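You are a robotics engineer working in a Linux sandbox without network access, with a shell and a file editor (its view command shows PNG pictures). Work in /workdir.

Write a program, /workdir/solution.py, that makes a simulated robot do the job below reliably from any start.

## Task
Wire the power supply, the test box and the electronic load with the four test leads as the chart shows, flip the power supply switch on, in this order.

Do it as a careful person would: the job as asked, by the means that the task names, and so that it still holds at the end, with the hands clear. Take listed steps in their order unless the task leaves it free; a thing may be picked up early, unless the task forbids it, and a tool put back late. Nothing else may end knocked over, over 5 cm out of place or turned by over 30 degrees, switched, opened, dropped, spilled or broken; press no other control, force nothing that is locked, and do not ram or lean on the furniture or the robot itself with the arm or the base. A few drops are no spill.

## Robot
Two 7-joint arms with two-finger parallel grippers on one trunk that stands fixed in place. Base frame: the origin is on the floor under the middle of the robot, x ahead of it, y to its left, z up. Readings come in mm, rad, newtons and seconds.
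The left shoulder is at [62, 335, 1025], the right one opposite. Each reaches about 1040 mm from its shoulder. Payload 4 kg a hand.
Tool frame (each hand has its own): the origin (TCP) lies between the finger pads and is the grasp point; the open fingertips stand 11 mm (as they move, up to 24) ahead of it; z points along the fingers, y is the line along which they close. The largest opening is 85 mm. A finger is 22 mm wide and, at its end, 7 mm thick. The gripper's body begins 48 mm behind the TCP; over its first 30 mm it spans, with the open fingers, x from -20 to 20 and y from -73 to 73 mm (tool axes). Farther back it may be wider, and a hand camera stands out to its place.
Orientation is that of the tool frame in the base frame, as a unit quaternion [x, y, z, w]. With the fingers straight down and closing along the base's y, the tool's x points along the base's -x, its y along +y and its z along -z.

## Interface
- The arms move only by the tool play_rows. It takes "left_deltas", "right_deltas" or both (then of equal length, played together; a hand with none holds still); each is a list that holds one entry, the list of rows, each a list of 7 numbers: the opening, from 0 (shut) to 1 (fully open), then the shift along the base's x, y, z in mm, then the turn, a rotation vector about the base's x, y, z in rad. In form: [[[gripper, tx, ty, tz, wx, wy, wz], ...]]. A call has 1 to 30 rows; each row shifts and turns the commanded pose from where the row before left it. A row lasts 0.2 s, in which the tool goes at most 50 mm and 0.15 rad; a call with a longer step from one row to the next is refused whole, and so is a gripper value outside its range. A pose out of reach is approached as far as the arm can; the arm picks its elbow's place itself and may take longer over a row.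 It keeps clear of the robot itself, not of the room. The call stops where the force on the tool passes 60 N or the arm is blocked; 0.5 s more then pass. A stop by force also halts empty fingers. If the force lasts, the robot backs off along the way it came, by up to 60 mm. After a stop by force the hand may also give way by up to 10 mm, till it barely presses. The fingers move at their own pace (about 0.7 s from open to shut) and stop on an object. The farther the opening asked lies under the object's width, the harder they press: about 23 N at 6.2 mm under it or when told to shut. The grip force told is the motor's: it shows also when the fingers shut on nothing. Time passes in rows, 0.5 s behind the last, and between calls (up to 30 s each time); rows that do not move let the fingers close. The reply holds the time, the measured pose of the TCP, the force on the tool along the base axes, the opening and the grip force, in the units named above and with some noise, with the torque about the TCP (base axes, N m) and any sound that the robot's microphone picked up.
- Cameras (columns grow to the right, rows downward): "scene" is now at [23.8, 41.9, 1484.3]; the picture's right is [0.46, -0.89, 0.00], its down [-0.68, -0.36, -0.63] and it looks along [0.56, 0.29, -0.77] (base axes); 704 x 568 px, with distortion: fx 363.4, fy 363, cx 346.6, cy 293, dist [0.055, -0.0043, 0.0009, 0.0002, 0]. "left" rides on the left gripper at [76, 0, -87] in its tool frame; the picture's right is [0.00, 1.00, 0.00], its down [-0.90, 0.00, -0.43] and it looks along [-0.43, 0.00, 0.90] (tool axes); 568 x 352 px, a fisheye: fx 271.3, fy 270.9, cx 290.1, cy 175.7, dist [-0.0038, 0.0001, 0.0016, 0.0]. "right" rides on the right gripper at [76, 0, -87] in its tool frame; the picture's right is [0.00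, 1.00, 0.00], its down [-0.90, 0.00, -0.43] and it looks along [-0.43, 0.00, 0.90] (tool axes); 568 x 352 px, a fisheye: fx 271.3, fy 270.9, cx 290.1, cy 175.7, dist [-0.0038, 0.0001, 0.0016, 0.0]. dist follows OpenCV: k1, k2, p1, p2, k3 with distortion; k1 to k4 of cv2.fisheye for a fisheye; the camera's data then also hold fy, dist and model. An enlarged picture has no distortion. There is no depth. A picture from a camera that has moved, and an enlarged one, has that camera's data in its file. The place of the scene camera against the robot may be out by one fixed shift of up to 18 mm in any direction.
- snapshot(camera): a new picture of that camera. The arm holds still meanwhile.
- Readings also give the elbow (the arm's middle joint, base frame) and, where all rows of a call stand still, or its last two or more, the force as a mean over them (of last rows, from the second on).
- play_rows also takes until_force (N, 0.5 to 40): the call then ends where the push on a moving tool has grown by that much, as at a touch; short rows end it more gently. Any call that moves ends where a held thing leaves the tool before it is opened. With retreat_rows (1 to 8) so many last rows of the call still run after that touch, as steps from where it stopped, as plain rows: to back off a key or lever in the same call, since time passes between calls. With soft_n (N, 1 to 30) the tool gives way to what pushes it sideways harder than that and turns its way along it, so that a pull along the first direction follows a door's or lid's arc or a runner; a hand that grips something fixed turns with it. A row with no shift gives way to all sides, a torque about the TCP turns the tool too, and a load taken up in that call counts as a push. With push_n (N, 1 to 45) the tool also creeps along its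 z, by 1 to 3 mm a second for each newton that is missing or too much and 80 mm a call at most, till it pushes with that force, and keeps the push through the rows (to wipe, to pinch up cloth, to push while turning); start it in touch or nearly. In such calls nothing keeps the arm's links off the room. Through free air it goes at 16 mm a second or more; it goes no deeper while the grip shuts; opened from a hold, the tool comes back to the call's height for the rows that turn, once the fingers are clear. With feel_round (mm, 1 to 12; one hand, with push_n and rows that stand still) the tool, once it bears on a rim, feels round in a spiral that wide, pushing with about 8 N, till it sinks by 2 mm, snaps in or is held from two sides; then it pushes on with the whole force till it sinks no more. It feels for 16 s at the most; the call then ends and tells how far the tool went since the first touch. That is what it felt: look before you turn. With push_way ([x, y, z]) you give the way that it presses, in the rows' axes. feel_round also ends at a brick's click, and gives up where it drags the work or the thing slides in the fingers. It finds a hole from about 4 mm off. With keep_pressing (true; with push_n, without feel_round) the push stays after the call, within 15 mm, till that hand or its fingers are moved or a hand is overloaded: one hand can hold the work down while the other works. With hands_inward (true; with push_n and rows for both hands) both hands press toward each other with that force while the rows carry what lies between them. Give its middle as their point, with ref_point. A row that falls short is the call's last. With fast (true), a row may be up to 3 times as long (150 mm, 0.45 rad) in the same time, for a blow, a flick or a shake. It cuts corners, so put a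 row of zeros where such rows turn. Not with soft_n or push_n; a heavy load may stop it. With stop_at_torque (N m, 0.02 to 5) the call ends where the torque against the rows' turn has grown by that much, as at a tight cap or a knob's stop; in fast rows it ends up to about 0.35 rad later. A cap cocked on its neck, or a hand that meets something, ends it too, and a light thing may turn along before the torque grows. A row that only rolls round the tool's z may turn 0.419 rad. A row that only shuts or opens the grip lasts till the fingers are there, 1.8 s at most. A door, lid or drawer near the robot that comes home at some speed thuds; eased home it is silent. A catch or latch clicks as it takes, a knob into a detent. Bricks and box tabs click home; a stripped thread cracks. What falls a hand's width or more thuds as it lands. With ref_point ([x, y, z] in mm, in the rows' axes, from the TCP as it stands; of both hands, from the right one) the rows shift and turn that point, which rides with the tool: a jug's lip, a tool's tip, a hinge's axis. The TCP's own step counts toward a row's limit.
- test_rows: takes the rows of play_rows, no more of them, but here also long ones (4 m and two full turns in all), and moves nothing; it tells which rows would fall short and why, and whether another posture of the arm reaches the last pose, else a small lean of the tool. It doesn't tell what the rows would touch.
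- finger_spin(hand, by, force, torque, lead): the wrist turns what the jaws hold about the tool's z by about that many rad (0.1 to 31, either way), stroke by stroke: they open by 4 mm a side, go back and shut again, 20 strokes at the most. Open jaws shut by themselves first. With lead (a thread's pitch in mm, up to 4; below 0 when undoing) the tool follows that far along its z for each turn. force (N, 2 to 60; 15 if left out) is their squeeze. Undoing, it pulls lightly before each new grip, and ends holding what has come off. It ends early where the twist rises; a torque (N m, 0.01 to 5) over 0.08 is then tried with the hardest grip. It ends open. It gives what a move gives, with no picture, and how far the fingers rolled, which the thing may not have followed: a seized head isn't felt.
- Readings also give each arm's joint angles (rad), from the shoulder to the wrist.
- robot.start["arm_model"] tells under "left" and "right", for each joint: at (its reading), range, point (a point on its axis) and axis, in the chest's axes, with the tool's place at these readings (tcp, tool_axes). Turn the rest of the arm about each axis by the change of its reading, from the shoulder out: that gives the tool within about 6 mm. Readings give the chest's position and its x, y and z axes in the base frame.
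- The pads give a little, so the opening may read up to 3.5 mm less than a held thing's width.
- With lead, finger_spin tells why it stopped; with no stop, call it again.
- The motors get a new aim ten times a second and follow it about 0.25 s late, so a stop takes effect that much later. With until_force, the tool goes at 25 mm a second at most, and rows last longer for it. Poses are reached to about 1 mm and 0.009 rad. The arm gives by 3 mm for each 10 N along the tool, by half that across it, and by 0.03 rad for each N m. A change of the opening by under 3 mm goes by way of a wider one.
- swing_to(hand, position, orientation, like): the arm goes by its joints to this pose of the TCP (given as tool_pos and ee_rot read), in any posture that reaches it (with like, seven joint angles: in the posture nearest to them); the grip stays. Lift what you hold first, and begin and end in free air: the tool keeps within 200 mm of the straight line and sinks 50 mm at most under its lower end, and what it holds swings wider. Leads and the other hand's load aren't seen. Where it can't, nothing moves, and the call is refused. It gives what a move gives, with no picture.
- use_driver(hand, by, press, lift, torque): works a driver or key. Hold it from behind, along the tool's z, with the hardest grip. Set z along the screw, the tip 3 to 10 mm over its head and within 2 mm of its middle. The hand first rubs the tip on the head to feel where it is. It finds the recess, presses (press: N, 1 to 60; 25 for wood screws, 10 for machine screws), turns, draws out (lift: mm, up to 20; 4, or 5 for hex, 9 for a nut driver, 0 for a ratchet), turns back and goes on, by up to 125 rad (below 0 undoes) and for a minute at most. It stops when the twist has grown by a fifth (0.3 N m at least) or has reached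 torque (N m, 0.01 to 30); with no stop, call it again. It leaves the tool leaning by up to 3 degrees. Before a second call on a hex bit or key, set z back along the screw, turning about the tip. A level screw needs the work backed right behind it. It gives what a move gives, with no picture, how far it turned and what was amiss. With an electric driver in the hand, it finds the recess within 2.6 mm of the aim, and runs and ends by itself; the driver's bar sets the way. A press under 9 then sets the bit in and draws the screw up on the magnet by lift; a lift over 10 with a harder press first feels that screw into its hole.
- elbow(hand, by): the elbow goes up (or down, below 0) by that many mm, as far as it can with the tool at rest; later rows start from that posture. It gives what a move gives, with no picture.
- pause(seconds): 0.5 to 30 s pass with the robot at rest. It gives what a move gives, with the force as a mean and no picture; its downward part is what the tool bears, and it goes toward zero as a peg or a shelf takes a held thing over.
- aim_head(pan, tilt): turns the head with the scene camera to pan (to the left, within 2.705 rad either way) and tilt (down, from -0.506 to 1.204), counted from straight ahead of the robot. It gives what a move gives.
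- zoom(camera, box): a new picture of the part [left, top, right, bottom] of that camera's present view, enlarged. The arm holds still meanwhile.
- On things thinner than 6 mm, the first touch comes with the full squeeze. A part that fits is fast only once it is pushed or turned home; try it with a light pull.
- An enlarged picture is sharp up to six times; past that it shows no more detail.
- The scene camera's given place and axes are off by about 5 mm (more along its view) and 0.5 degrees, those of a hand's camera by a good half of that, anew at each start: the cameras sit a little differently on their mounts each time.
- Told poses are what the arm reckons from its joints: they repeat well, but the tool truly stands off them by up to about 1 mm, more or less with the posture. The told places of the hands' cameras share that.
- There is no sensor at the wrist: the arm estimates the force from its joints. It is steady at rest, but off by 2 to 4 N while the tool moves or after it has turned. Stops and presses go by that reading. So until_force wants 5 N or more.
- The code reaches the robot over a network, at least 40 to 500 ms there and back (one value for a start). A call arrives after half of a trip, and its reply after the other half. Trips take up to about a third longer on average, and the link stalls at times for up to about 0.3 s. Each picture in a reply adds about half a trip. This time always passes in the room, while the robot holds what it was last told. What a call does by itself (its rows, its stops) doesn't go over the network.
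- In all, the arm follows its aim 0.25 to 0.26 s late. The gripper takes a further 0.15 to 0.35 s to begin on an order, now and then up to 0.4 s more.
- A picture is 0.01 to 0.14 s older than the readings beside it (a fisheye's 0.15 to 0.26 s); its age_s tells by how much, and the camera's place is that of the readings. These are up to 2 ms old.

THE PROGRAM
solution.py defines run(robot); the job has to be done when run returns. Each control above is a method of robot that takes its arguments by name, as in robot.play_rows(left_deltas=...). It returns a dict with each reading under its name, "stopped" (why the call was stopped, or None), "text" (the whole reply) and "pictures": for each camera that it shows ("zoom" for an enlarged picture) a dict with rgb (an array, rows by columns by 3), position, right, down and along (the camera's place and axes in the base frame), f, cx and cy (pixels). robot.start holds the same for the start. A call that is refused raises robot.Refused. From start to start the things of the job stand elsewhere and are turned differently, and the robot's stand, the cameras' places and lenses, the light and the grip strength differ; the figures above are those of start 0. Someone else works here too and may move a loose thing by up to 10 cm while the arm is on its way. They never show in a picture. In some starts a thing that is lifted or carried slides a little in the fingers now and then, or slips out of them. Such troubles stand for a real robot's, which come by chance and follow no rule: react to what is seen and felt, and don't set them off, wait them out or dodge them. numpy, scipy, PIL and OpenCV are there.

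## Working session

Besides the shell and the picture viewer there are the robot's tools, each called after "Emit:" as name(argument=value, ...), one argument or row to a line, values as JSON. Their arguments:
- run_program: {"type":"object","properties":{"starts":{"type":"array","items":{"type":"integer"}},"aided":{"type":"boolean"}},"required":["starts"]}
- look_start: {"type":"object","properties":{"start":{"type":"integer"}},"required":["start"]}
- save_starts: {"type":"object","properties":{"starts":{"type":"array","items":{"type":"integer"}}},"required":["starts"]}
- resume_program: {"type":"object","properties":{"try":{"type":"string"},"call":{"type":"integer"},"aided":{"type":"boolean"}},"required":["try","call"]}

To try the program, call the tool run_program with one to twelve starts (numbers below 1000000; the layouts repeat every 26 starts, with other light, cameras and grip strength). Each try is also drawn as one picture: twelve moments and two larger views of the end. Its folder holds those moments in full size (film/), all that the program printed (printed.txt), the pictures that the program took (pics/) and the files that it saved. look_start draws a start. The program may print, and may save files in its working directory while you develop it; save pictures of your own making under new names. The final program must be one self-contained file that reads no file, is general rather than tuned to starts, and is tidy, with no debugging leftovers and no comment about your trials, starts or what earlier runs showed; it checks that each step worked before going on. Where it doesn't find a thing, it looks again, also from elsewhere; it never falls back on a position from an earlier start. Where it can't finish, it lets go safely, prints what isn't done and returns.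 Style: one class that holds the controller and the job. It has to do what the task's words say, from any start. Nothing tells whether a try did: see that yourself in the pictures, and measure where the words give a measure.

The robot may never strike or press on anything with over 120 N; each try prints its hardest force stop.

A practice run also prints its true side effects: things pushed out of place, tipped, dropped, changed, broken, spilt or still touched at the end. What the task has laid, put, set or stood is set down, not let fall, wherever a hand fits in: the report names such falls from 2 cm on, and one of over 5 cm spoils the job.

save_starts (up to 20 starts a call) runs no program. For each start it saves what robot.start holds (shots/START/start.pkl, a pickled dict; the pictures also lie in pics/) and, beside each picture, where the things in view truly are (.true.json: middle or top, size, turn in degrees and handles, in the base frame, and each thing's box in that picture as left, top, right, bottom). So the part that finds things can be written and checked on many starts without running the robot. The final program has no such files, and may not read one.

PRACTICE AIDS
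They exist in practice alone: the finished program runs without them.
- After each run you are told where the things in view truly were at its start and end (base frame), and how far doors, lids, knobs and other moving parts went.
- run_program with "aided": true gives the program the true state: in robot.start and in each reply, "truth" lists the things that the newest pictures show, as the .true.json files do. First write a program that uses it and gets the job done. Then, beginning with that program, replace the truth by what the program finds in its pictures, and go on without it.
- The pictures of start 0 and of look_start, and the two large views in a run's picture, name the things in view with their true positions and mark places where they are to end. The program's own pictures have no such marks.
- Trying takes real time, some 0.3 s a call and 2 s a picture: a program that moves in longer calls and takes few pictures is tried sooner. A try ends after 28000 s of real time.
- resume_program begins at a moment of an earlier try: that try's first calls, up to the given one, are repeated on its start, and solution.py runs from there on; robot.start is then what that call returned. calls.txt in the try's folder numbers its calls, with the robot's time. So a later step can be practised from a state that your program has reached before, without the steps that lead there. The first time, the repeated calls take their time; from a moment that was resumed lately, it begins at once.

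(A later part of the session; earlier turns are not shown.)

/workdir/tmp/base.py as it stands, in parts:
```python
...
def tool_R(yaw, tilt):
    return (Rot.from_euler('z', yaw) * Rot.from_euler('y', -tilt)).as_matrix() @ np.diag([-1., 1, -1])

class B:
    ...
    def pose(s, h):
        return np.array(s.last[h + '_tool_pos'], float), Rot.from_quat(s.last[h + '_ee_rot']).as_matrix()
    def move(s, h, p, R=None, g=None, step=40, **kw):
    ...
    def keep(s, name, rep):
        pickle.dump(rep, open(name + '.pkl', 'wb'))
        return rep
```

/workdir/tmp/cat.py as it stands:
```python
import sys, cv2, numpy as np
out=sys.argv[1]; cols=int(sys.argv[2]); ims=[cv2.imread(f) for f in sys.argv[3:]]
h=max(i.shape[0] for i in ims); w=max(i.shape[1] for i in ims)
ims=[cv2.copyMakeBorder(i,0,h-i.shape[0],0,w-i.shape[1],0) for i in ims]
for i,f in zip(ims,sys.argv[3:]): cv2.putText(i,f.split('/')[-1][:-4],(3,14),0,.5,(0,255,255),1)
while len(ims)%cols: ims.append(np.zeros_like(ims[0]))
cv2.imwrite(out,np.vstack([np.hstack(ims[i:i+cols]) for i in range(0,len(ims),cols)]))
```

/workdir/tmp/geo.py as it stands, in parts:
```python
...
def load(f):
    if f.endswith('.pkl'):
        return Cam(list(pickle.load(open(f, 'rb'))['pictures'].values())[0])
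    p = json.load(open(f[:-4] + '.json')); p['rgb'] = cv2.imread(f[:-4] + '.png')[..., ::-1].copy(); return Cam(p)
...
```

View /workdir/tmp/a.png

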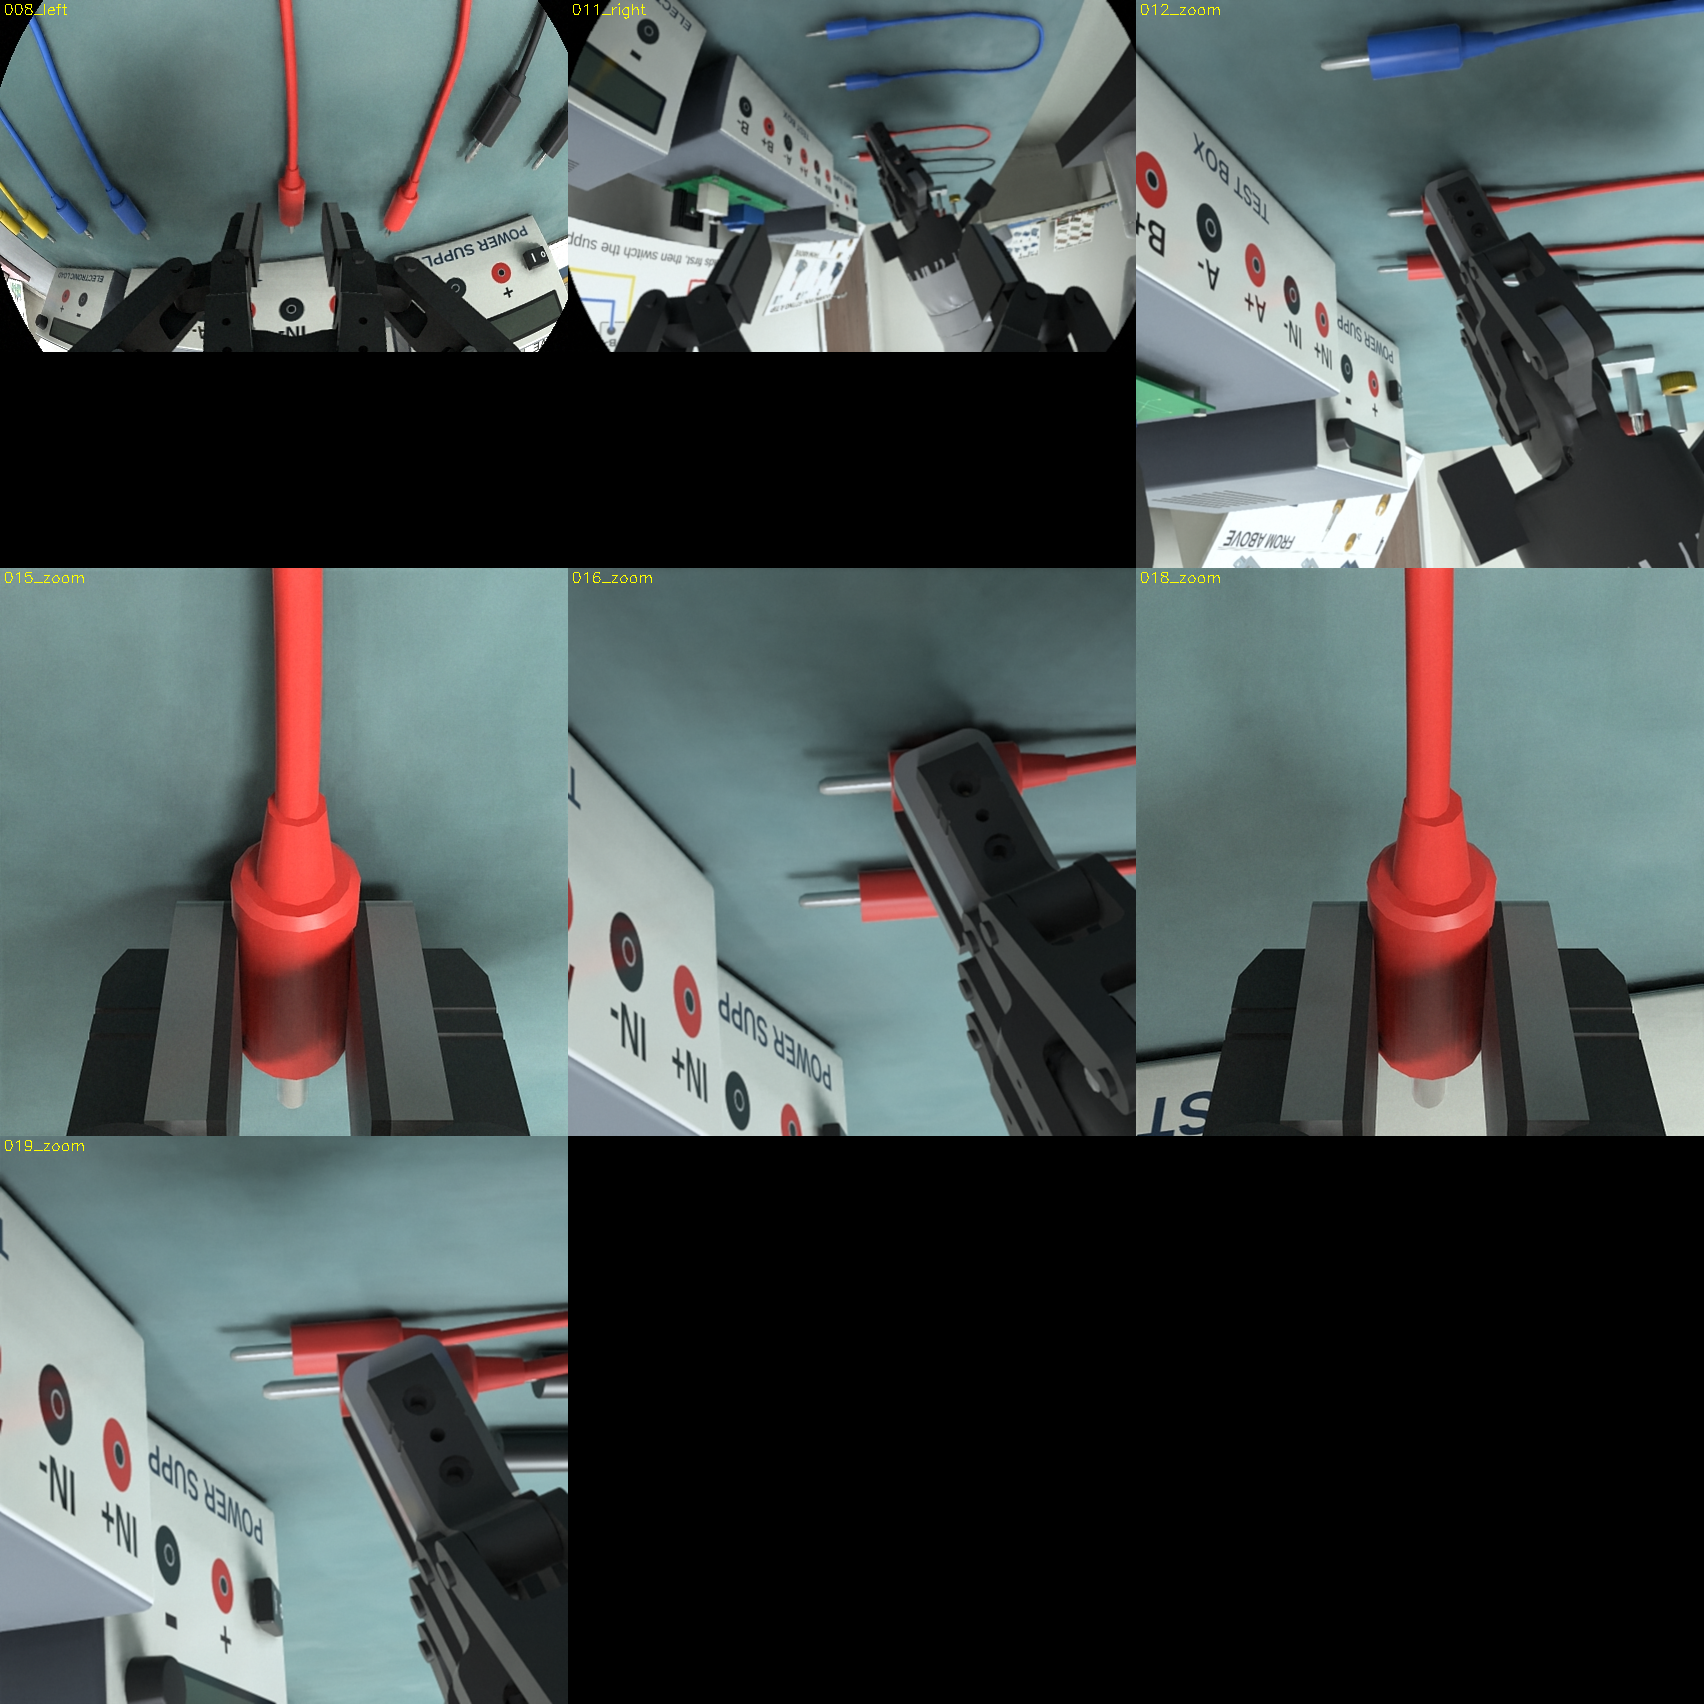

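```bash
cd /workdir; cat tmp/base.py > solution.py; cat >> solution.py <<'E'

def run(robot):
    b = B(robot)
    tilt = np.radians(20); yaw = np.radians(-14)
    d = np.array([np.cos(yaw), np.sin(yaw), 0]); c = np.array([563, 143, 746.5])
    R = tool_R(yaw, tilt)
    b.move('right', [450, -200, 1000])
    b.move('right', [520, -20, 900], tool_R(np.radians(60), np.radians(30)))
    b.move('right', [560, 0, 830], tool_R(np.radians(60), np.radians(30)))
    g = c - 12 * d; g[2] = 766.7
    b.move('left', g + [0, 0, 100], R, g=.36)
    b.move('left', g + [0, 0, 12], R)
    b.move('left', g, R)
    b.move('left', g, R, g=0)
    b.move('left', g + [0, 0, 36], R)
    R = tool_R(0, tilt)
    home = np.array([630 - 39., 160, 766.7 + 35.5])
    b.move('left', home - [20, 0, 0], R)
    b.keep('a4', robot.zoom(camera='left', box=[230, 140, 350, 260]))
    t = robot.snapshot(camera='right')['truth']
    print([x for x in t if x['name'] == 'red plug'])
    b.move('left', home - [3, 0, 0], R)
    b.keep('a5', robot.zoom(camera='left', box=[230, 140, 350, 260]))
    for k in range(10):
        b.move('left', home + [2 * k, 0, 0], R)
        r = robot.pause(seconds=.5); print('   ', r['left_force'], r['left_tool_pos'], r['text'].split('\n')[-1])
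        if r['left_force'][0] < -20 or r['left_force'][0] > 20: break
    b.keep('a6', robot.zoom(camera='left', box=[230, 140, 350, 260]))
    t = robot.zoom(camera='right', box=[200, 130, 380, 310])['truth']
    print([x for x in t if x['name'] in ('red plug', 'test box')])
E
```

```text
(no output)
```

Emit:
run_program(
  starts=[3],
  aided=true,
)

```text
start 3: the program ran to its end; ended at 36 s after 35 calls; force stops 0; side effects: test red lead b is still touched; picture: runs/006_start3/film.png
truly, at the start (base frame, mm): black test lead middle [443.0, 320.0, 743.0]; black plug middle [549.0, 307.0, 746.0], turned -114.0 degrees; black plug middle [529.0, 248.0, 746.0], turned -114.0 degrees; red test lead middle [473.0, 199.0, 743.0]; red plug middle [586.0, 201.0, 746.0], turned -104.0 degrees; red plug middle [563.0, 143.0, 746.0], turned -104.0 degrees; blue test lead middle [447.0, 25.0, 743.0]; blue plug middle [552.0, 40.0, 746.0], turned -99.0 degrees; blue plug middle [546.0, -22.0, 746.0], turned -99.0 degrees; yellow test lead middle [440.0, -124.0, 743.0]; yellow plug middle [549.0, -99.0, 746.0], turned -93.0 degrees; yellow plug middle [540.0, -160.0, 746.0], turned -93.0 degrees; power supply switch middle [640.0, 317.0, 782.0], turned to -12.0 degrees (shut -12.0, open 12.0); electronic load middle [706.0, -130.0, 792.0], turned -89.0 degrees; new tip middle [485.0, 455.0, 783.0], turned -90.0 degrees; burnt tip middle [565.0, 455.0, 783.0], turned -90.0 degrees
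truly, at the end (base frame, mm): black test lead middle [443.0, 320.0, 743.0]; black plug middle [549.0, 307.0, 746.0], turned -114.0 degrees; black plug middle [529.0, 248.0, 746.0], turned -114.0 degrees; red test lead middle [499.0, 179.0, 753.0]; red plug middle [586.0, 202.0, 747.0], turned -105.0 degrees; red plug middle [614.0, 160.0, 781.0], turned -90.0 degrees; blue test lead middle [447.0, 25.0, 743.0]; blue plug middle [552.0, 40.0, 746.0], turned -99.0 degrees; blue plug middle [546.0, -22.0, 746.0], turned -99.0 degrees; yellow test lead middle [440.0, -124.0, 743.0]; yellow plug middle [549.0, -99.0, 746.0], turned -93.0 degrees; yellow plug middle [540.0, -160.0, 746.0], turned -93.0 degrees; power supply switch middle [640.0, 317.0, 782.0], turned to -12.0 degrees (shut -12.0, open 12.0); test box middle [705.0, 75.0, 801.0], turned -90.0 degrees; power supply middle [716.0, 274.0, 792.0], turned -86.0 degrees; electronic load middle [706.0, -130.0, 792.0], turned -89.0 degrees
truly, parts that move: power supply switch turns from -12 (shut) to 12 (open) degrees: -12 at the start, -12 to -12 on the way, -12 at the end
5] None [] [0.0, -0.6, 0.3] 12.7
move left [571.  160.  802.2] -> [571.2, 159.8, 802.9] None [] [-0.1, -0.3, -1.2] 12.7
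[{'name': 'red plug', 'centre': [586.0, 202.0, 746.0], 'size': [13.0, 13.0, 54.0], 'yaw': -105.0, 'tilt': 90, 'foot_top_z': [739.0, 754.0]}, {'name': 'red plug', 'centre': [582.0, 160.0, 782.0], 'size': [13.0, 13.0, 54.0], 'yaw': -90.0, 'tilt': 90, 'foot_top_z': [775.0, 789.0]}]
move left [588.  160.  802.2] -> [588.8, 160.5, 801.8] None [] [0.1, -0.9, 0.1] 12.7
move left [591.  160.  802.2] -> [591.5, 159.3, 801.5] None [] [-1.4, -0.7, 0.1] 12.7
    [-1.2, -0.7, 0.2] [591.5, 159.3, 801.8] head pan, tilt: [0.105, 0.908]
move left [593.  160.  802.2] -> [593.3, 160.1, 801.7] None [] [-1.4, -0.4, 0.5] 12.7
    [-1.4, 0.2, 0.0] [593.2, 160.0, 801.8] head pan, tilt: [0.105, 0.908]
move left [595.  160.  802.2] -> [595.4, 160.5, 801.9] None [] [-2.1, 0.8, 0.9] 12.7
    [-0.7, 1.4, 0.6] [595.4, 160.4, 801.9] head pan, tilt: [0.105, 0.908]
move left [597.  160.  802.2] -> [596.4, 160.5, 801.8] None [] [-3.0, 3.3, 2.2] 12.7
    [-3.1, 3.1, 2.0] [596.4, 160.5, 801.8] head pan, tilt: [0.105, 0.908]
move left [599.  160.  802.2] -> [597.6, 160.3, 801.5] None [] [-4.2, 3.7, 2.9] 12.7
    [-4.2, 3.4, 2.4] [597.6, 160.3, 801.4] head pan, tilt: [0.105, 0.908]
move left [601.  160.  802.2] -> [600.1, 160.4, 801.4] None [] [-3.9, 3.3, 1.8] 12.7
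    [-3.3, 3.2, 1.5] [600.2, 160.4, 801.2] head pan, tilt: [0.105, 0.908]
move left [603.  160.  802.2] -> [601.1, 160.6, 801.4] None [] [-4.4, 3.4, 1.4] 12.7
    [-4.6, 3.3, 1.2] [601.1, 160.6, 801.4] head pan, tilt: [0.105, 0.908]
move left [605.  160.  802.2] -> [602.0, 160.5, 801.6] None [] [-6.2, 3.4, 2.0] 12.7
    [-6.1, 3.3, 2.0] [602.0, 160.5, 801.5] head pan, tilt: [0.105, 0.908]
move left [607.  160.  802.2] -> [602.5, 160.5, 801.2] None [] [-9.3, 3.9, 2.6] 12.7
    [-9.4, 3.9, 3.1] [602.6, 160.4, 801.2] head pan, tilt: [0.105, 0.908]
move left [609.  160.  802.2] -> [603.4, 160.3, 800.9] None [] [-13.0, 3.7, 3.3] 12.7
    [-12.8, 3.6, 3.2] [603.4, 160.3, 800.9] head pan, tilt: [0.105, 0.908]
[{'name': 'red plug', 'centre': [586.0, 202.0, 747.0], 'size': [13.0, 13.0, 54.0], 'yaw': -105.0, 'tilt': 90, 'foot_top_z': [739.0, 754.0]}, {'name': 'red plug', 'centre': [614.0, 160.0, 781.0], 'size': [13.0, 13.0, 54.0], 'yaw': -90.0, 'tilt': 92, 'foot_top_z': [773.0, 789.0]}, {'name': 'test box', 'centre': [705.0, 75.0, 801.0], 'size': [216.0, 150.0, 122.0], 'yaw': -90.0, 'tilt': 0, 'foot_top_z': [740.0, 862.0]}]
```

```bash
cd /workdir/runs/006_start3; cat calls.txt | head -20; cd pics; python3 ../../../tmp/cat.py /workdir/tmp/a.png 3 $(ls *.png | tail -n +4 | head -5)
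```

```text
1 1.9 s play_rows
2 5.3 s play_rows
3 6.5 s play_rows
4 9.3 s play_rows
5 10.7 s play_rows
6 11.5 s play_rows
7 12.9 s play_rows
8 13.8 s play_rows
9 14.9 s play_rows
10 15.1 s zoom
11 15.2 s snapshot
12 16.2 s play_rows
13 16.3 s zoom
14 17.2 s play_rows
15 18.2 s pause
16 19.0 s play_rows
17 20.1 s pause
18 20.9 s play_rows
19 22.1 s pause
20 22.9 s play_rows
```

View /workdir/tmp/a.png

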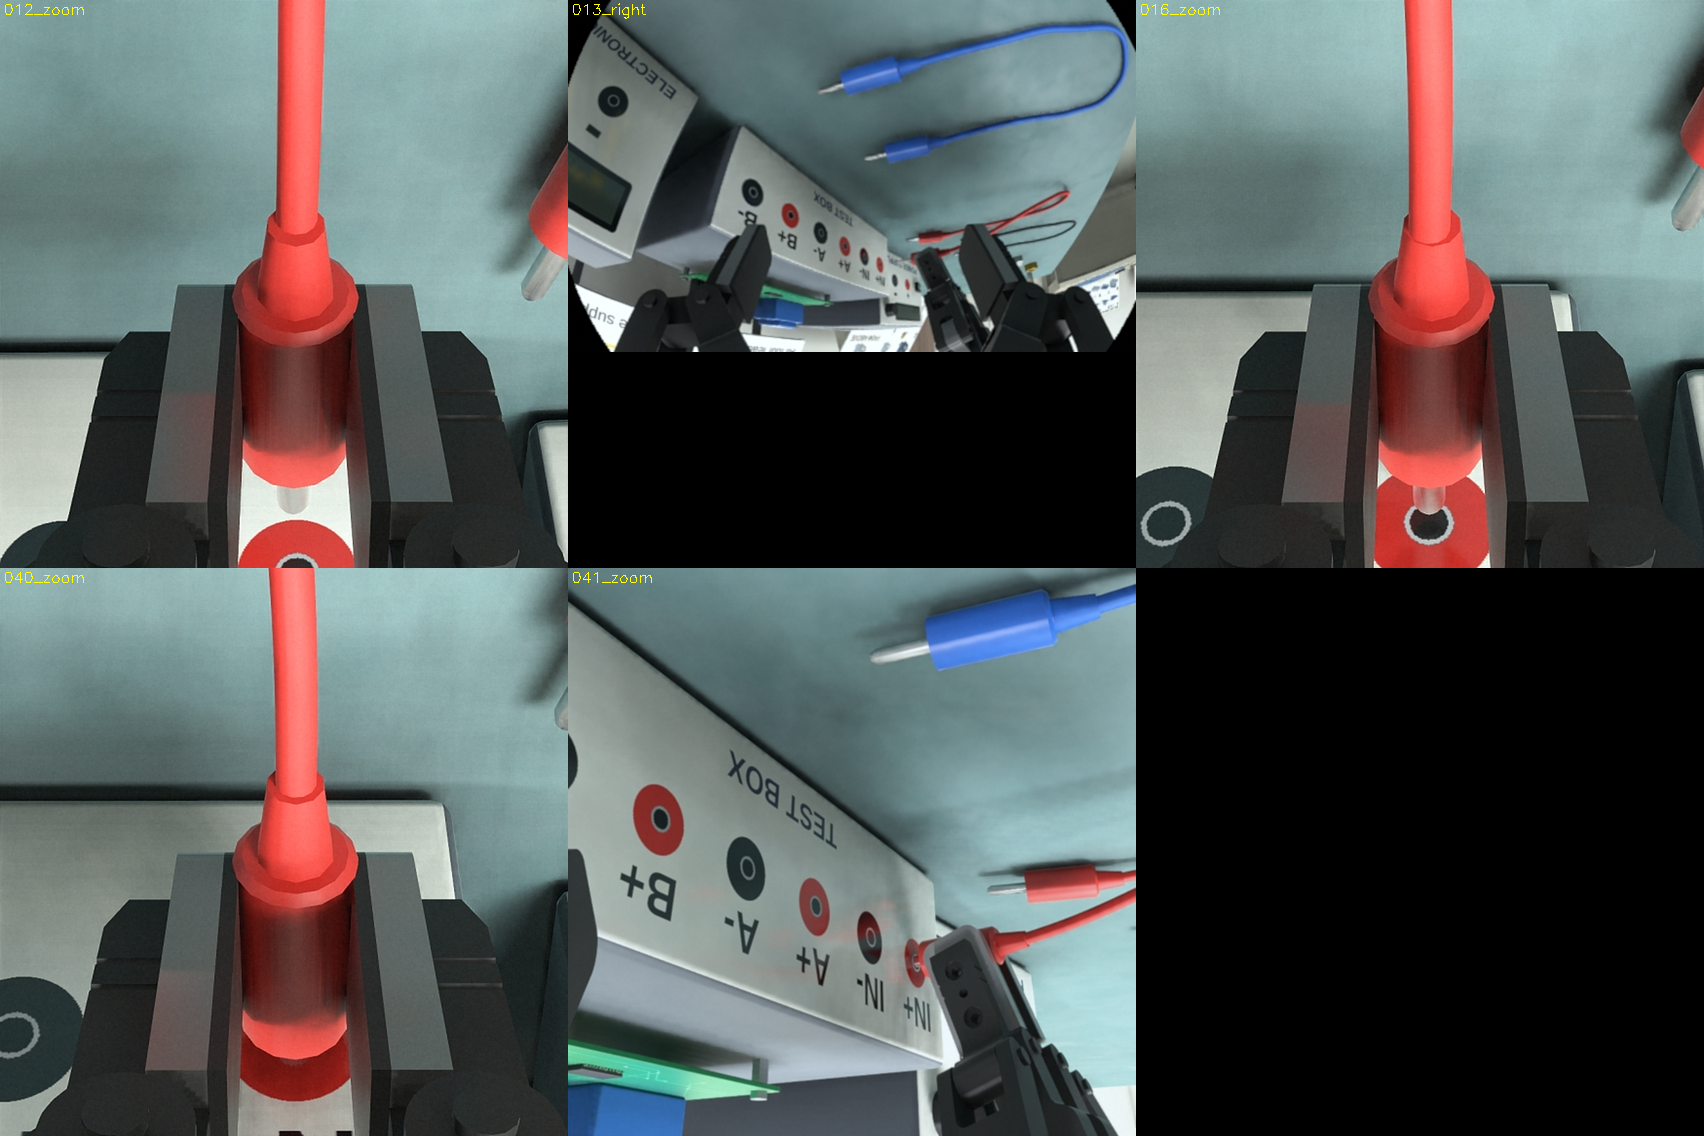

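```bash
cd /workdir; cat tmp/base.py > solution.py; cat >> solution.py <<'E'

def extra(r):
    return [l for l in r['text'].split('\n') if not l.startswith(('left_', 'right_', 'time', 'chest', 'head', 'left joints'))]
def run(robot):
    b = B(robot); b.last = robot.pause(seconds=.5); b.grip['left'] = 0
    p, R = b.pose('left'); p = np.array([609, 160, 802.2]); b.cmd['left'] = (p, R)
    for k in range(1, 10):
        r = b.move('left', p + [2 * k, 0, 0], R); print(extra(r))
        r = robot.pause(seconds=.5); print('   ', r['left_force'], r['left_tool_pos'], extra(r))
        if r['left_force'][0] < -36: break
    b.keep('a6', robot.zoom(camera='left', box=[230, 140, 350, 260]))
    t = robot.zoom(camera='right', box=[290, 210, 390, 310])['truth']
    print([x for x in t if x['name'] in ('red plug', 'test box')])
    p = b.cmd['left'][0]
    for k in range(1, 15):
        r = b.move('left', p - [3 * k, 0, 0], R); print(extra(r))
    b.keep('a7', robot.zoom(camera='left', box=[230, 140, 350, 260]))
    t = robot.zoom(camera='right', box=[290, 210, 390, 310])['truth']
    print([x for x in t if x['name'] in ('red plug', 'test box')])
E
cat > tmp/last.sh <<'E'
ls -d /workdir/runs/* | tail -${1:-1} | head -1
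E
```

```text
(no output)
```

Emit:
resume_program(
  try="runs/006_start3",
  call=35,
  aided=true,
)

```text
start 3: the program ran to its end; ended at 66 s after 37 calls; force stops 0; side effects: test red lead b is still touched; picture: runs/007_start3/film.png
truly, at the start (base frame, mm): black test lead middle [443.0, 320.0, 743.0]; black plug middle [549.0, 307.0, 746.0], turned -114.0 degrees; black plug middle [529.0, 248.0, 746.0], turned -114.0 degrees; red test lead middle [473.0, 199.0, 743.0]; red plug middle [586.0, 201.0, 746.0], turned -104.0 degrees; red plug middle [563.0, 143.0, 746.0], turned -104.0 degrees; blue test lead middle [447.0, 25.0, 743.0]; blue plug middle [552.0, 40.0, 746.0], turned -99.0 degrees; blue plug middle [546.0, -22.0, 746.0], turned -99.0 degrees; yellow test lead middle [440.0, -124.0, 743.0]; yellow plug middle [549.0, -99.0, 746.0], turned -93.0 degrees; yellow plug middle [540.0, -160.0, 746.0], turned -93.0 degrees; power supply switch middle [640.0, 317.0, 782.0], turned to -12.0 degrees (shut -12.0, open 12.0); electronic load middle [706.0, -130.0, 792.0], turned -89.0 degrees; new tip middle [485.0, 455.0, 783.0], turned -90.0 degrees; burnt tip middle [565.0, 455.0, 783.0], turned -90.0 degrees
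truly, at the end (base frame, mm): black test lead middle [443.0, 320.0, 743.0]; black plug middle [549.0, 307.0, 746.0], turned -114.0 degrees; black plug middle [529.0, 248.0, 746.0], turned -114.0 degrees; red test lead middle [487.0, 175.0, 755.0]; red plug middle [587.0, 203.0, 747.0], turned -98.0 degrees; red plug middle [593.0, 160.0, 783.0], turned -90.0 degrees; blue test lead middle [447.0, 25.0, 743.0]; blue plug middle [552.0, 40.0, 746.0], turned -99.0 degrees; blue plug middle [546.0, -22.0, 746.0], turned -99.0 degrees; yellow test lead middle [440.0, -124.0, 743.0]; yellow plug middle [549.0, -99.0, 746.0], turned -93.0 degrees; yellow plug middle [540.0, -160.0, 746.0], turned -93.0 degrees; power supply switch middle [640.0, 317.0, 782.0], turned to -12.0 degrees (shut -12.0, open 12.0); test box middle [706.0, 75.0, 801.0], turned -90.0 degrees; power supply middle [716.0, 274.0, 792.0], turned -86.0 degrees; electronic load middle [706.0, -130.0, 792.0], turned -89.0 degrees
truly, parts that move: power supply switch turns from -12 (shut) to 12 (open) degrees: -12 at the start, -12 to -12 on the way, -12 at the end
0.7] []
move left [623.  160.  802.2] -> [612.0, 160.4, 800.1] None [] [-21.2, 4.1, 8.1] 12.7
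[]
    [-21.1, 4.1, 7.7] [612.0, 160.4, 800.1] []
move left [625.  160.  802.2] -> [612.1, 160.4, 800.2] None [] [-22.8, 4.2, 7.6] 12.7
[]
    [-22.8, 4.2, 7.5] [612.1, 160.4, 800.2] []
move left [627.  160.  802.2] -> [613.4, 160.6, 800.3] None [] [-25.7, 4.1, 7.3] 12.7
[]
    [-25.1, 4.3, 6.8] [613.5, 160.6, 800.3] []
[{'name': 'red plug', 'centre': [586.0, 203.0, 747.0], 'size': [13.0, 13.0, 54.0], 'yaw': -106.0, 'tilt': 90, 'foot_top_z': [739.0, 754.0]}, {'name': 'red plug', 'centre': [620.0, 161.0, 781.0], 'size': [13.0, 13.0, 54.0], 'yaw': -90.0, 'tilt': 92, 'foot_top_z': [773.0, 789.0]}, {'name': 'test box', 'centre': [706.0, 75.0, 801.0], 'size': [216.0, 150.0, 122.0], 'yaw': -90.0, 'tilt': 0, 'foot_top_z': [740.0, 862.0]}]
move left [624.  160.  802.2] -> [613.4, 160.6, 800.2] None [] [-19.8, 3.6, 5.1] 12.7
[]
move left [621.  160.  802.2] -> [613.3, 160.6, 800.1] None [] [-14.5, 3.3, 3.5] 12.7
[]
move left [618.  160.  802.2] -> [613.2, 160.6, 800.0] None [] [-9.1, 2.6, 1.5] 12.7
[]
move left [615.  160.  802.2] -> [613.1, 160.6, 799.9] None [] [-3.2, 2.4, -0.9] 12.7
[]
move left [612.  160.  802.2] -> [612.9, 160.6, 799.9] None [] [0.3, 2.0, -3.0] 12.7
[]
move left [609.  160.  802.2] -> [612.9, 160.8, 800.1] None [] [5.9, 2.0, -5.3] 12.7
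[]
move left [606.  160.  802.2] -> [610.6, 160.7, 800.4] None [] [7.9, 0.4, -6.1] 12.7
[]
move left [603.  160.  802.2] -> [604.0, 160.7, 800.8] None [] [4.0, 1.9, -4.6] 12.7
[]
move left [600.  160.  802.2] -> [600.4, 160.7, 800.4] None [] [2.5, 3.3, -1.5] 12.7
['heard: pop']
move left [597.  160.  802.2] -> [597.5, 160.0, 801.5] None [] [1.8, 0.1, -1.4] 12.7
[]
move left [594.  160.  802.2] -> [594.3, 159.4, 801.5] None [] [2.1, 0.2, -0.3] 12.7
[]
move left [591.  160.  802.2] -> [591.3, 159.9, 802.1] None [] [1.3, 0.3, 0.8] 12.7
[]
move left [588.  160.  802.2] -> [588.5, 159.6, 802.0] None [] [0.8, 0.0, 1.2] 12.7
[]
move left [585.  160.  802.2] -> [585.2, 160.4, 802.0] None [] [1.0, -0.1, 1.3] 12.7
[]
[{'name': 'red plug', 'centre': [587.0, 203.0, 747.0], 'size': [13.0, 13.0, 54.0], 'yaw': -98.0, 'tilt': 90, 'foot_top_z': [739.0, 754.0]}, {'name': 'red plug', 'centre': [593.0, 160.0, 783.0], 'size': [13.0, 13.0, 54.0], 'yaw': -90.0, 'tilt': 91, 'foot_top_z': [775.0, 791.0]}, {'name': 'test box', 'centre': [706.0, 75.0, 801.0], 'size': [216.0, 150.0, 122.0], 'yaw': -90.0, 'tilt': 0, 'foot_top_z': [740.0, 862.0]}]
```

```bash
cd /workdir/runs/007_start3; head -22 printed.txt | cut -c1-200; ls pics; cd pics; python3 ../../../tmp/cat.py /workdir/tmp/a.png 4 $(ls *zoom.png | tail -n 4)
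```

```text
move left [611.  160.  802.2] -> [604.0, 160.3, 801.1] None [] [-15.3, 3.9, 3.9] 12.7
[]
    [-15.2, 4.0, 3.8] [604.1, 160.3, 801.0] []
move left [613.  160.  802.2] -> [604.4, 160.4, 800.7] None [] [-16.8, 4.1, 4.8] 12.7
[]
    [-16.3, 4.2, 4.9] [604.5, 160.4, 800.6] []
move left [615.  160.  802.2] -> [605.5, 160.4, 800.5] None [] [-18.9, 5.5, 5.5] 12.7
[]
    [-17.9, 5.4, 5.2] [605.7, 160.4, 800.5] []
move left [617.  160.  802.2] -> [609.6, 160.4, 800.5] None [] [-15.1, 4.0, 3.4] 12.7
['heard: snap']
    [-15.0, 3.9, 4.3] [609.9, 160.4, 800.5] []
move left [619.  160.  802.2] -> [610.0, 160.5, 800.6] None [] [-17.1, 3.2, 5.8] 12.7
[]
    [-16.8, 3.2, 5.6] [610.0, 160.5, 800.6] []
move left [621.  160.  802.2] -> [610.6, 160.4, 800.7] None [] [-19.5, 4.1, 7.6] 12.7
[]
    [-19.7, 4.1, 7.9] [610.7, 160.4, 800.7] []
move left [623.  160.  802.2] -> [612.0, 160.4, 800.1] None [] [-21.2, 4.1, 8.1] 12.7
[]
    [-21.1, 4.1, 7.7] [612.0, 160.4, 800.1] []
move left [625.  160.  802.2] -> [612.1, 160.4, 800.2] None [] [-22.8, 4.2, 7.6] 12.7
042_zoom.json
042_zoom.png
065_zoom.json
065_zoom.png
066_zoom.json
066_zoom.png
083_zoom.json
083_zoom.png
084_zoom.json
084_zoom.png
```

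View /workdir/tmp/a.png

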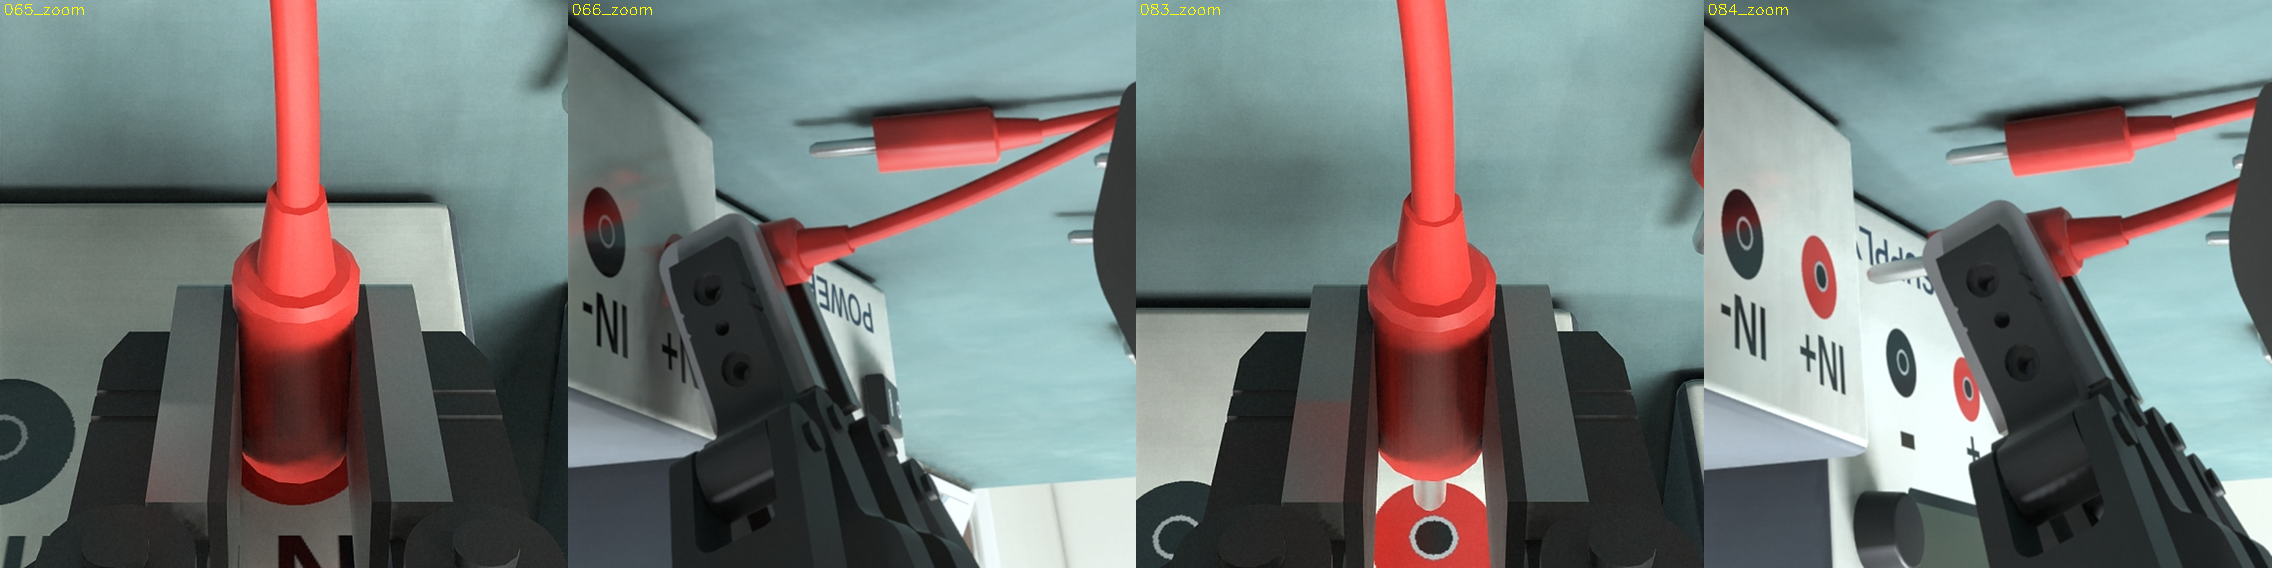

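```bash
cd /workdir; cat tmp/base.py > solution.py; cat >> solution.py <<'E'

def extra(r):
    return [l for l in r['text'].split('\n') if not l.startswith(('left_', 'right_', 'time', 'chest', 'head', 'left joints', 'stopped'))]
def run(robot):
    b = B(robot); b.last = robot.pause(seconds=.5); b.grip['left'] = 0
    R = tool_R(0, np.radians(20)); b.cmd['left'] = (np.array([571, 160, 802.2]), R)
    import builtins
    for dy, dz in [(0, 0), (1, 0), (2, 0), (3, 0), (4, 0), (-1, 0), (-2, 0), (-3, 0), (0, 1), (0, 2), (0, 3), (0, -1), (0, -2), (0, -3), (0, -4)]:
        p = np.array([586, 160 + dy, 802.2 + dz])
        pr = builtins.print; builtins.print = lambda *a: None
        b.move('left', p, R); p0 = b.last['left_tool_pos']
        r = b.move('left', p + [18, 0, 0], R, step=2, until_force=7)
        builtins.print = pr
        print(dy, dz, p0, r['left_tool_pos'], r['left_force'], extra(r))
        builtins.print = lambda *a: None
        b.move('left', p, R)
        builtins.print = pr
    b.keep('a7', robot.zoom(camera='left', box=[230, 140, 350, 260]))
    t = robot.zoom(camera='right', box=[290, 210, 390, 310])['truth']
    print([x for x in t if x['name'] in ('red plug', 'test box')])
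E
```

```text
(no output)
```

Emit:
resume_program(
  try="runs/006_start3",
  call=9,
  aided=true,
)

```text
start 3: the program ran to its end; ended at 74 s after 48 calls; force stops 0; side effects: test red lead b is still touched; picture: runs/008_start3/film.png
truly, at the start (base frame, mm): black test lead middle [443.0, 320.0, 743.0]; black plug middle [549.0, 307.0, 746.0], turned -114.0 degrees; black plug middle [529.0, 248.0, 746.0], turned -114.0 degrees; red test lead middle [473.0, 199.0, 743.0]; red plug middle [586.0, 201.0, 746.0], turned -104.0 degrees; red plug middle [563.0, 143.0, 746.0], turned -104.0 degrees; blue test lead middle [447.0, 25.0, 743.0]; blue plug middle [552.0, 40.0, 746.0], turned -99.0 degrees; blue plug middle [546.0, -22.0, 746.0], turned -99.0 degrees; yellow test lead middle [440.0, -124.0, 743.0]; yellow plug middle [549.0, -99.0, 746.0], turned -93.0 degrees; yellow plug middle [540.0, -160.0, 746.0], turned -93.0 degrees; power supply switch middle [640.0, 317.0, 782.0], turned to -12.0 degrees (shut -12.0, open 12.0); electronic load middle [706.0, -130.0, 792.0], turned -89.0 degrees; new tip middle [485.0, 455.0, 783.0], turned -90.0 degrees; burnt tip middle [565.0, 455.0, 783.0], turned -90.0 degrees
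truly, at the end (base frame, mm): black test lead middle [443.0, 320.0, 743.0]; black plug middle [549.0, 307.0, 746.0], turned -114.0 degrees; black plug middle [529.0, 248.0, 746.0], turned -114.0 degrees; red test lead middle [490.0, 168.0, 756.0]; red plug middle [588.0, 204.0, 747.0], turned -93.0 degrees; red plug middle [598.0, 160.0, 778.0], turned -89.0 degrees; blue test lead middle [447.0, 25.0, 743.0]; blue plug middle [552.0, 40.0, 746.0], turned -99.0 degrees; blue plug middle [546.0, -22.0, 746.0], turned -99.0 degrees; yellow test lead middle [440.0, -124.0, 743.0]; yellow plug middle [549.0, -99.0, 746.0], turned -93.0 degrees; yellow plug middle [540.0, -160.0, 746.0], turned -93.0 degrees; power supply switch middle [640.0, 317.0, 782.0], turned to -12.0 degrees (shut -12.0, open 12.0); test box middle [705.0, 75.0, 801.0], turned -90.0 degrees; power supply middle [716.0, 274.0, 792.0], turned -86.0 degrees; electronic load middle [706.0, -130.0, 792.0], turned -89.0 degrees
truly, parts that move: power supply switch turns from -12 (shut) to 12 (open) degrees: -12 at the start, -12 to -12 on the way, -12 at the end
0 0 [586.3, 160.6, 801.2] [601.4, 160.5, 801.5] [-4.3, 1.6, 0.1] []
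1 0 [586.8, 160.3, 802.3] [601.7, 160.8, 801.6] [-5.2, 1.4, 1.3] []
2 0 [586.5, 162.3, 801.6] [601.8, 161.1, 801.9] [-4.9, -1.4, 1.0] []
3 0 [586.5, 163.2, 801.4] [601.8, 161.4, 801.7] [-0.4, -3.9, -0.5] []
4 0 [585.8, 164.8, 802.5] [591.9, 165.5, 802.2] [-3.6, -1.2, -0.8] []
-1 0 [585.8, 158.5, 802.6] [601.7, 160.3, 801.7] [-5.5, 2.5, 2.1] []
-2 0 [586.3, 157.8, 802.5] [592.5, 158.9, 801.7] [-0.8, 0.7, 0.7] []
-3 0 [586.6, 155.8, 803.0] [591.8, 156.2, 802.5] [-1.3, 0.1, -2.4] []
0 1 [586.5, 160.0, 804.3] [601.9, 160.5, 802.6] [-5.0, 0.6, -1.6] []
0 2 [586.5, 159.6, 804.6] [601.1, 160.8, 803.5] [-1.9, -1.0, -2.1] []
0 3 [586.5, 159.4, 806.3] [599.3, 160.3, 804.8] [0.9, 1.6, -4.4] []
0 -1 [584.4, 158.6, 802.6] [592.0, 158.6, 801.6] [-0.8, 0.4, -1.5] []
0 -2 [586.5, 159.8, 801.1] [591.7, 160.4, 801.1] [-2.0, -0.5, -0.8] []
0 -3 [586.6, 159.7, 799.6] [592.0, 160.0, 798.8] [-2.7, 0.0, 0.7] []
0 -4 [586.2, 159.7, 799.1] [591.8, 159.9, 798.0] [-0.8, -0.4, -0.5] []
[{'name': 'red plug', 'centre': [588.0, 204.0, 747.0], 'size': [13.0, 13.0, 54.0], 'yaw': -93.0, 'tilt': 90, 'foot_top_z': [738.0, 755.0]}, {'name': 'red plug', 'centre': [598.0, 160.0, 778.0], 'size': [13.0, 13.0, 54.0], 'yaw': -89.0, 'tilt': 85, 'foot_top_z': [769.0, 788.0]}, {'name': 'test box', 'centre': [705.0, 75.0, 801.0], 'size': [216.0, 150.0, 122.0], 'yaw': -90.0, 'tilt': 0, 'foot_top_z': [740.0, 862.0]}]
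```

```bash
cd /workdir; cat > tmp/kin.py <<'E'
import numpy as np, pickle
from scipy.spatial.transform import Rotation as Rot
from scipy.optimize import least_squares
def tool_R(yaw, tilt):
    return (Rot.from_euler('z', yaw) * Rot.from_euler('y', -tilt)).as_matrix() @ np.diag([-1., 1, -1])
class Arm:
    def __init__(s, start, h):
        m = start['arm_model'][h]; s.m = {k: np.array(v, float) for k, v in m.items()}; s.o = np.array(start['chest position'])
    def fk(s, q):
        m = s.m; R = np.eye(3); t = np.zeros(3); pts = []
        for i in range(7):
            pts.append(R @ m['point'][i] + t + s.o)
            Ri = Rot.from_rotvec(m['axis'][i] * (q[i] - m['at'][i])).as_matrix()
            t = t + R @ (m['point'][i] - Ri @ m['point'][i]); R = R @ Ri
        return R @ m['tcp'] + t + s.o, R @ m['tool_axes'].T, np.array(pts)
    def ik(s, p, R, q0, swivel):
        def f(q):
            a, B, pts = s.fk(q); sh, el, wr = pts[1], pts[3], pts[5]
            u = (wr - sh) / np.linalg.norm(wr - sh); side = np.cross([0, 0, 1], u); side /= np.linalg.norm(side); up = np.cross(u, side)
            sw = np.arctan2((el - sh) @ side, (el - sh) @ up)
            return np.r_[a - p, 300 * Rot.from_matrix(B @ R.T).as_rotvec(), 100 * (sw - swivel)]
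        r = least_squares(f, q0); return r.x, r.cost
if __name__ == '__main__':
    st = pickle.load(open('shots/3/start.pkl', 'rb'))
    np.set_printoptions(precision=2, suppress=True, linewidth=150)
    for h, sg in (('left', 1), ('right', -1)):
        a = Arm(st, h); q0 = a.m['at']
        for p in [(500, 200), (650, 250), (650, 50), (720, -50)]:
            for sw in (0, 30, 50):
                out = []
                for yaw in (-40, 0, 40):
                    q, c = a.ik(np.array([p[0], sg * p[1], 780]), tool_R(np.radians(yaw), np.radians(20)), q0, sg * np.radians(sw))
                    q = (q + np.pi) % (2 * np.pi) - np.pi
                    out.append(str(q if yaw == 0 else q[4:]) + ('!' if c > 1 else ''))
                print(h, p, sw, *out)
E
python3 tmp/kin.py; grep -n "row\|short" runs/005_start3/printed.txt | head -5 | cut -c1-400; head -12 runs/005_start3/printed.txt | cut -c1-300
```

```text
left (500, 200) 0 [-1.23  0.2  -1.42] [ 0.39  0.63  0.02  2.15 -1.86 -0.11 -1.63] [0.76 0.46 1.26]
left (500, 200) 30 [1.4  0.33 2.35] [-0.15  0.79 -0.75  2.13 -1.54 -0.62 -1.82] [1.29 0.88 0.85]
left (500, 200) 50 [1.56 0.67 2.28] [-0.33  1.   -1.11  2.13  1.67  0.96  1.34] [1.46 1.2  0.77]
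left (650, 250) 0 [-0.52  0.47 -2.02] [0.17 0.79 0.02 1.7  0.13 0.31 2.86] [0.49 0.6  1.77]
left (650, 250) 30 [ 0.63  0.5  -2.96] [-0.23  0.92 -0.66  1.68  1.17  0.6   2.04] [1.13 0.91 1.36]
left (650, 250) 50 [1.11 0.72 2.99] [-0.4   1.09 -1.02  1.67  1.45  0.88  1.93] [1.4  1.17 1.26]
left (650, 50) 0 [-0.26  0.48 -2.62] [0.53 0.9  0.02 1.42 0.31 0.53 2.37] [0.4  0.92 1.61]
left (650, 50) 30 [0.76 0.58 2.89] [ 0.2   1.   -0.61  1.41  1.06  0.78  1.88] [0.98 1.12 1.31]
left (650, 50) 50 [1.18 0.8  2.65] [ 0.06  1.15 -0.98  1.4   1.38  1.02  1.77] [1.29 1.31 1.21]
left (720, -50) 0 [-0.13  0.77 -2.86] [0.61 1.15 0.03 0.83 0.22 0.88 2.42] [0.19 1.48 1.78]
left (720, -50) 30 [0.58 0.82 3.06] [ 0.43  1.21 -0.54  0.82  0.84  1.    2.17] [0.71 1.5  1.75]
left (720, -50) 50 [0.99 0.95 2.9 ] [ 0.34  1.3  -0.9   0.81  1.2   1.13  2.07] [1.08 1.52 1.73]
right (500, 200) 0 [0.76 0.46 1.26] [0.39 0.63 0.02 2.15 1.27 0.11 1.53] [ 1.92 -0.2   1.72]
right (500, 200) 30 [1.29 0.88 0.85] [-0.15  0.79 -0.75  2.13  1.6   0.62  1.32] [1.4  0.33 2.35]
right (500, 200) 50 [1.46 1.2  0.77] [-0.34  1.   -1.11  2.13  1.67  0.96  1.34] [1.56 0.67 2.28]
right (650, 250) 0 [0.49 0.6  1.77] [0.17 0.79 0.02 1.7  0.13 0.31 2.86] [-0.52  0.47 -2.02]
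right (650, 250) 30 [1.13 0.91 1.36] [-0.23  0.92 -0.66  1.68  1.17  0.6   2.04] [ 0.63  0.5  -2.96]
right (650, 250) 50 [1.4  1.17 1.26] [-0.4   1.09 -1.02  1.67  1.45  0.88  1.93] [1.11 0.72 2.99]
right (650, 50) 0 [0.4  0.92 1.61] [0.53 0.9  0.02 1.42 0.31 0.53 2.37] [-0.26  0.48 -2.62]
right (650, 50) 30 [0.98 1.12 1.31] [ 0.2   1.   -0.61  1.41  1.06  0.78  1.88] [0.76 0.58 2.89]
right (650, 50) 50 [1.29 1.31 1.21] [ 0.06  1.15 -0.98  1.4   1.38  1.02  1.77] [1.18 0.8  2.65]
right (720, -50) 0 [0.2  1.48 1.78] [0.61 1.15 0.03 0.84 0.22 0.88 2.42] [-0.13  0.77 -2.86]
right (720, -50) 30 [0.72 1.5  1.74] [ 0.43  1.21 -0.54  0.82  0.84  1.    2.17] [0.58 0.82 3.06]
right (720, -50) 50 [1.09 1.51 1.72] [ 0.34  1.3  -0.9   0.81  1.2   1.13  2.07] [0.99 0.95 2.9 ]
5:right hand would fall short: row 1 (row 1: joint 7 at its end (1 is at the shoulder); short by 32.0 mm and 0.209 rad; another posture of the arm reaches the last pose)
10:move left [555.9 144.8 754.4] -> [555.3, 144.6, 765.7] stopped in row 1 (left hand): the force on the tool changed by as much as was asked; the commanded pose now lies on the row's line, as far along as the tool got [] [-0.1, -0.4, 1.3] 29.9
32:stopped in row 1 (left hand): the force on the tool changed by as much as was asked; the commanded pose now lies on the row's line, as far along as the tool got
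move right [ 450 -200 1000] -> [450.2, -199.9, 999.7] None [] [0.7, -1.4, 0.2] 85.3
[552.61525528 -15.20117699 862.70417627] [[-0.0699184  -0.99401622  0.0839248 ]
 [-0.6362574   0.10923255  0.76371564]
 [-0.76831306  0.         -0.64008754]]
right hand would fall short: row 1 (row 1: joint 7 at its end (1 is at the shoulder); short by 32.0 mm and 0.209 rad; another posture of the arm reaches the last pose)
move right [552.6 -15.2 922.7] -> [539.5, -37.5, 931.9] None [] [1.1, -0.4, 1.5] 85.3
move right [552.6 -15.2 862.7] -> [538.9, -37.9, 897.6] None [] [-2.2, -0.2, 0.2] 85.3
move left [555.9 144.8 864.4] -> [555.2, 145.1, 863.6] None [] [0.6, -0.4, 0.4] 29.9
move left [555.9 144.8 776.4] -> [555.5, 144.5, 776.5] None [] [0.2, -1.3, 0.1] 29.9
move left [555.9 144.8 754.4] -> [555.3, 144.6, 765.7] stopped in row 1 (left hand): the force on the tool changed by as much as was asked; the commanded pose now lies on the row's line, as far along as the tool got [] [-0.1, -0.4, 1.3] 29.9
time: 12.9
left_tool_pos: [555.3, 144.6, 765.7]
```

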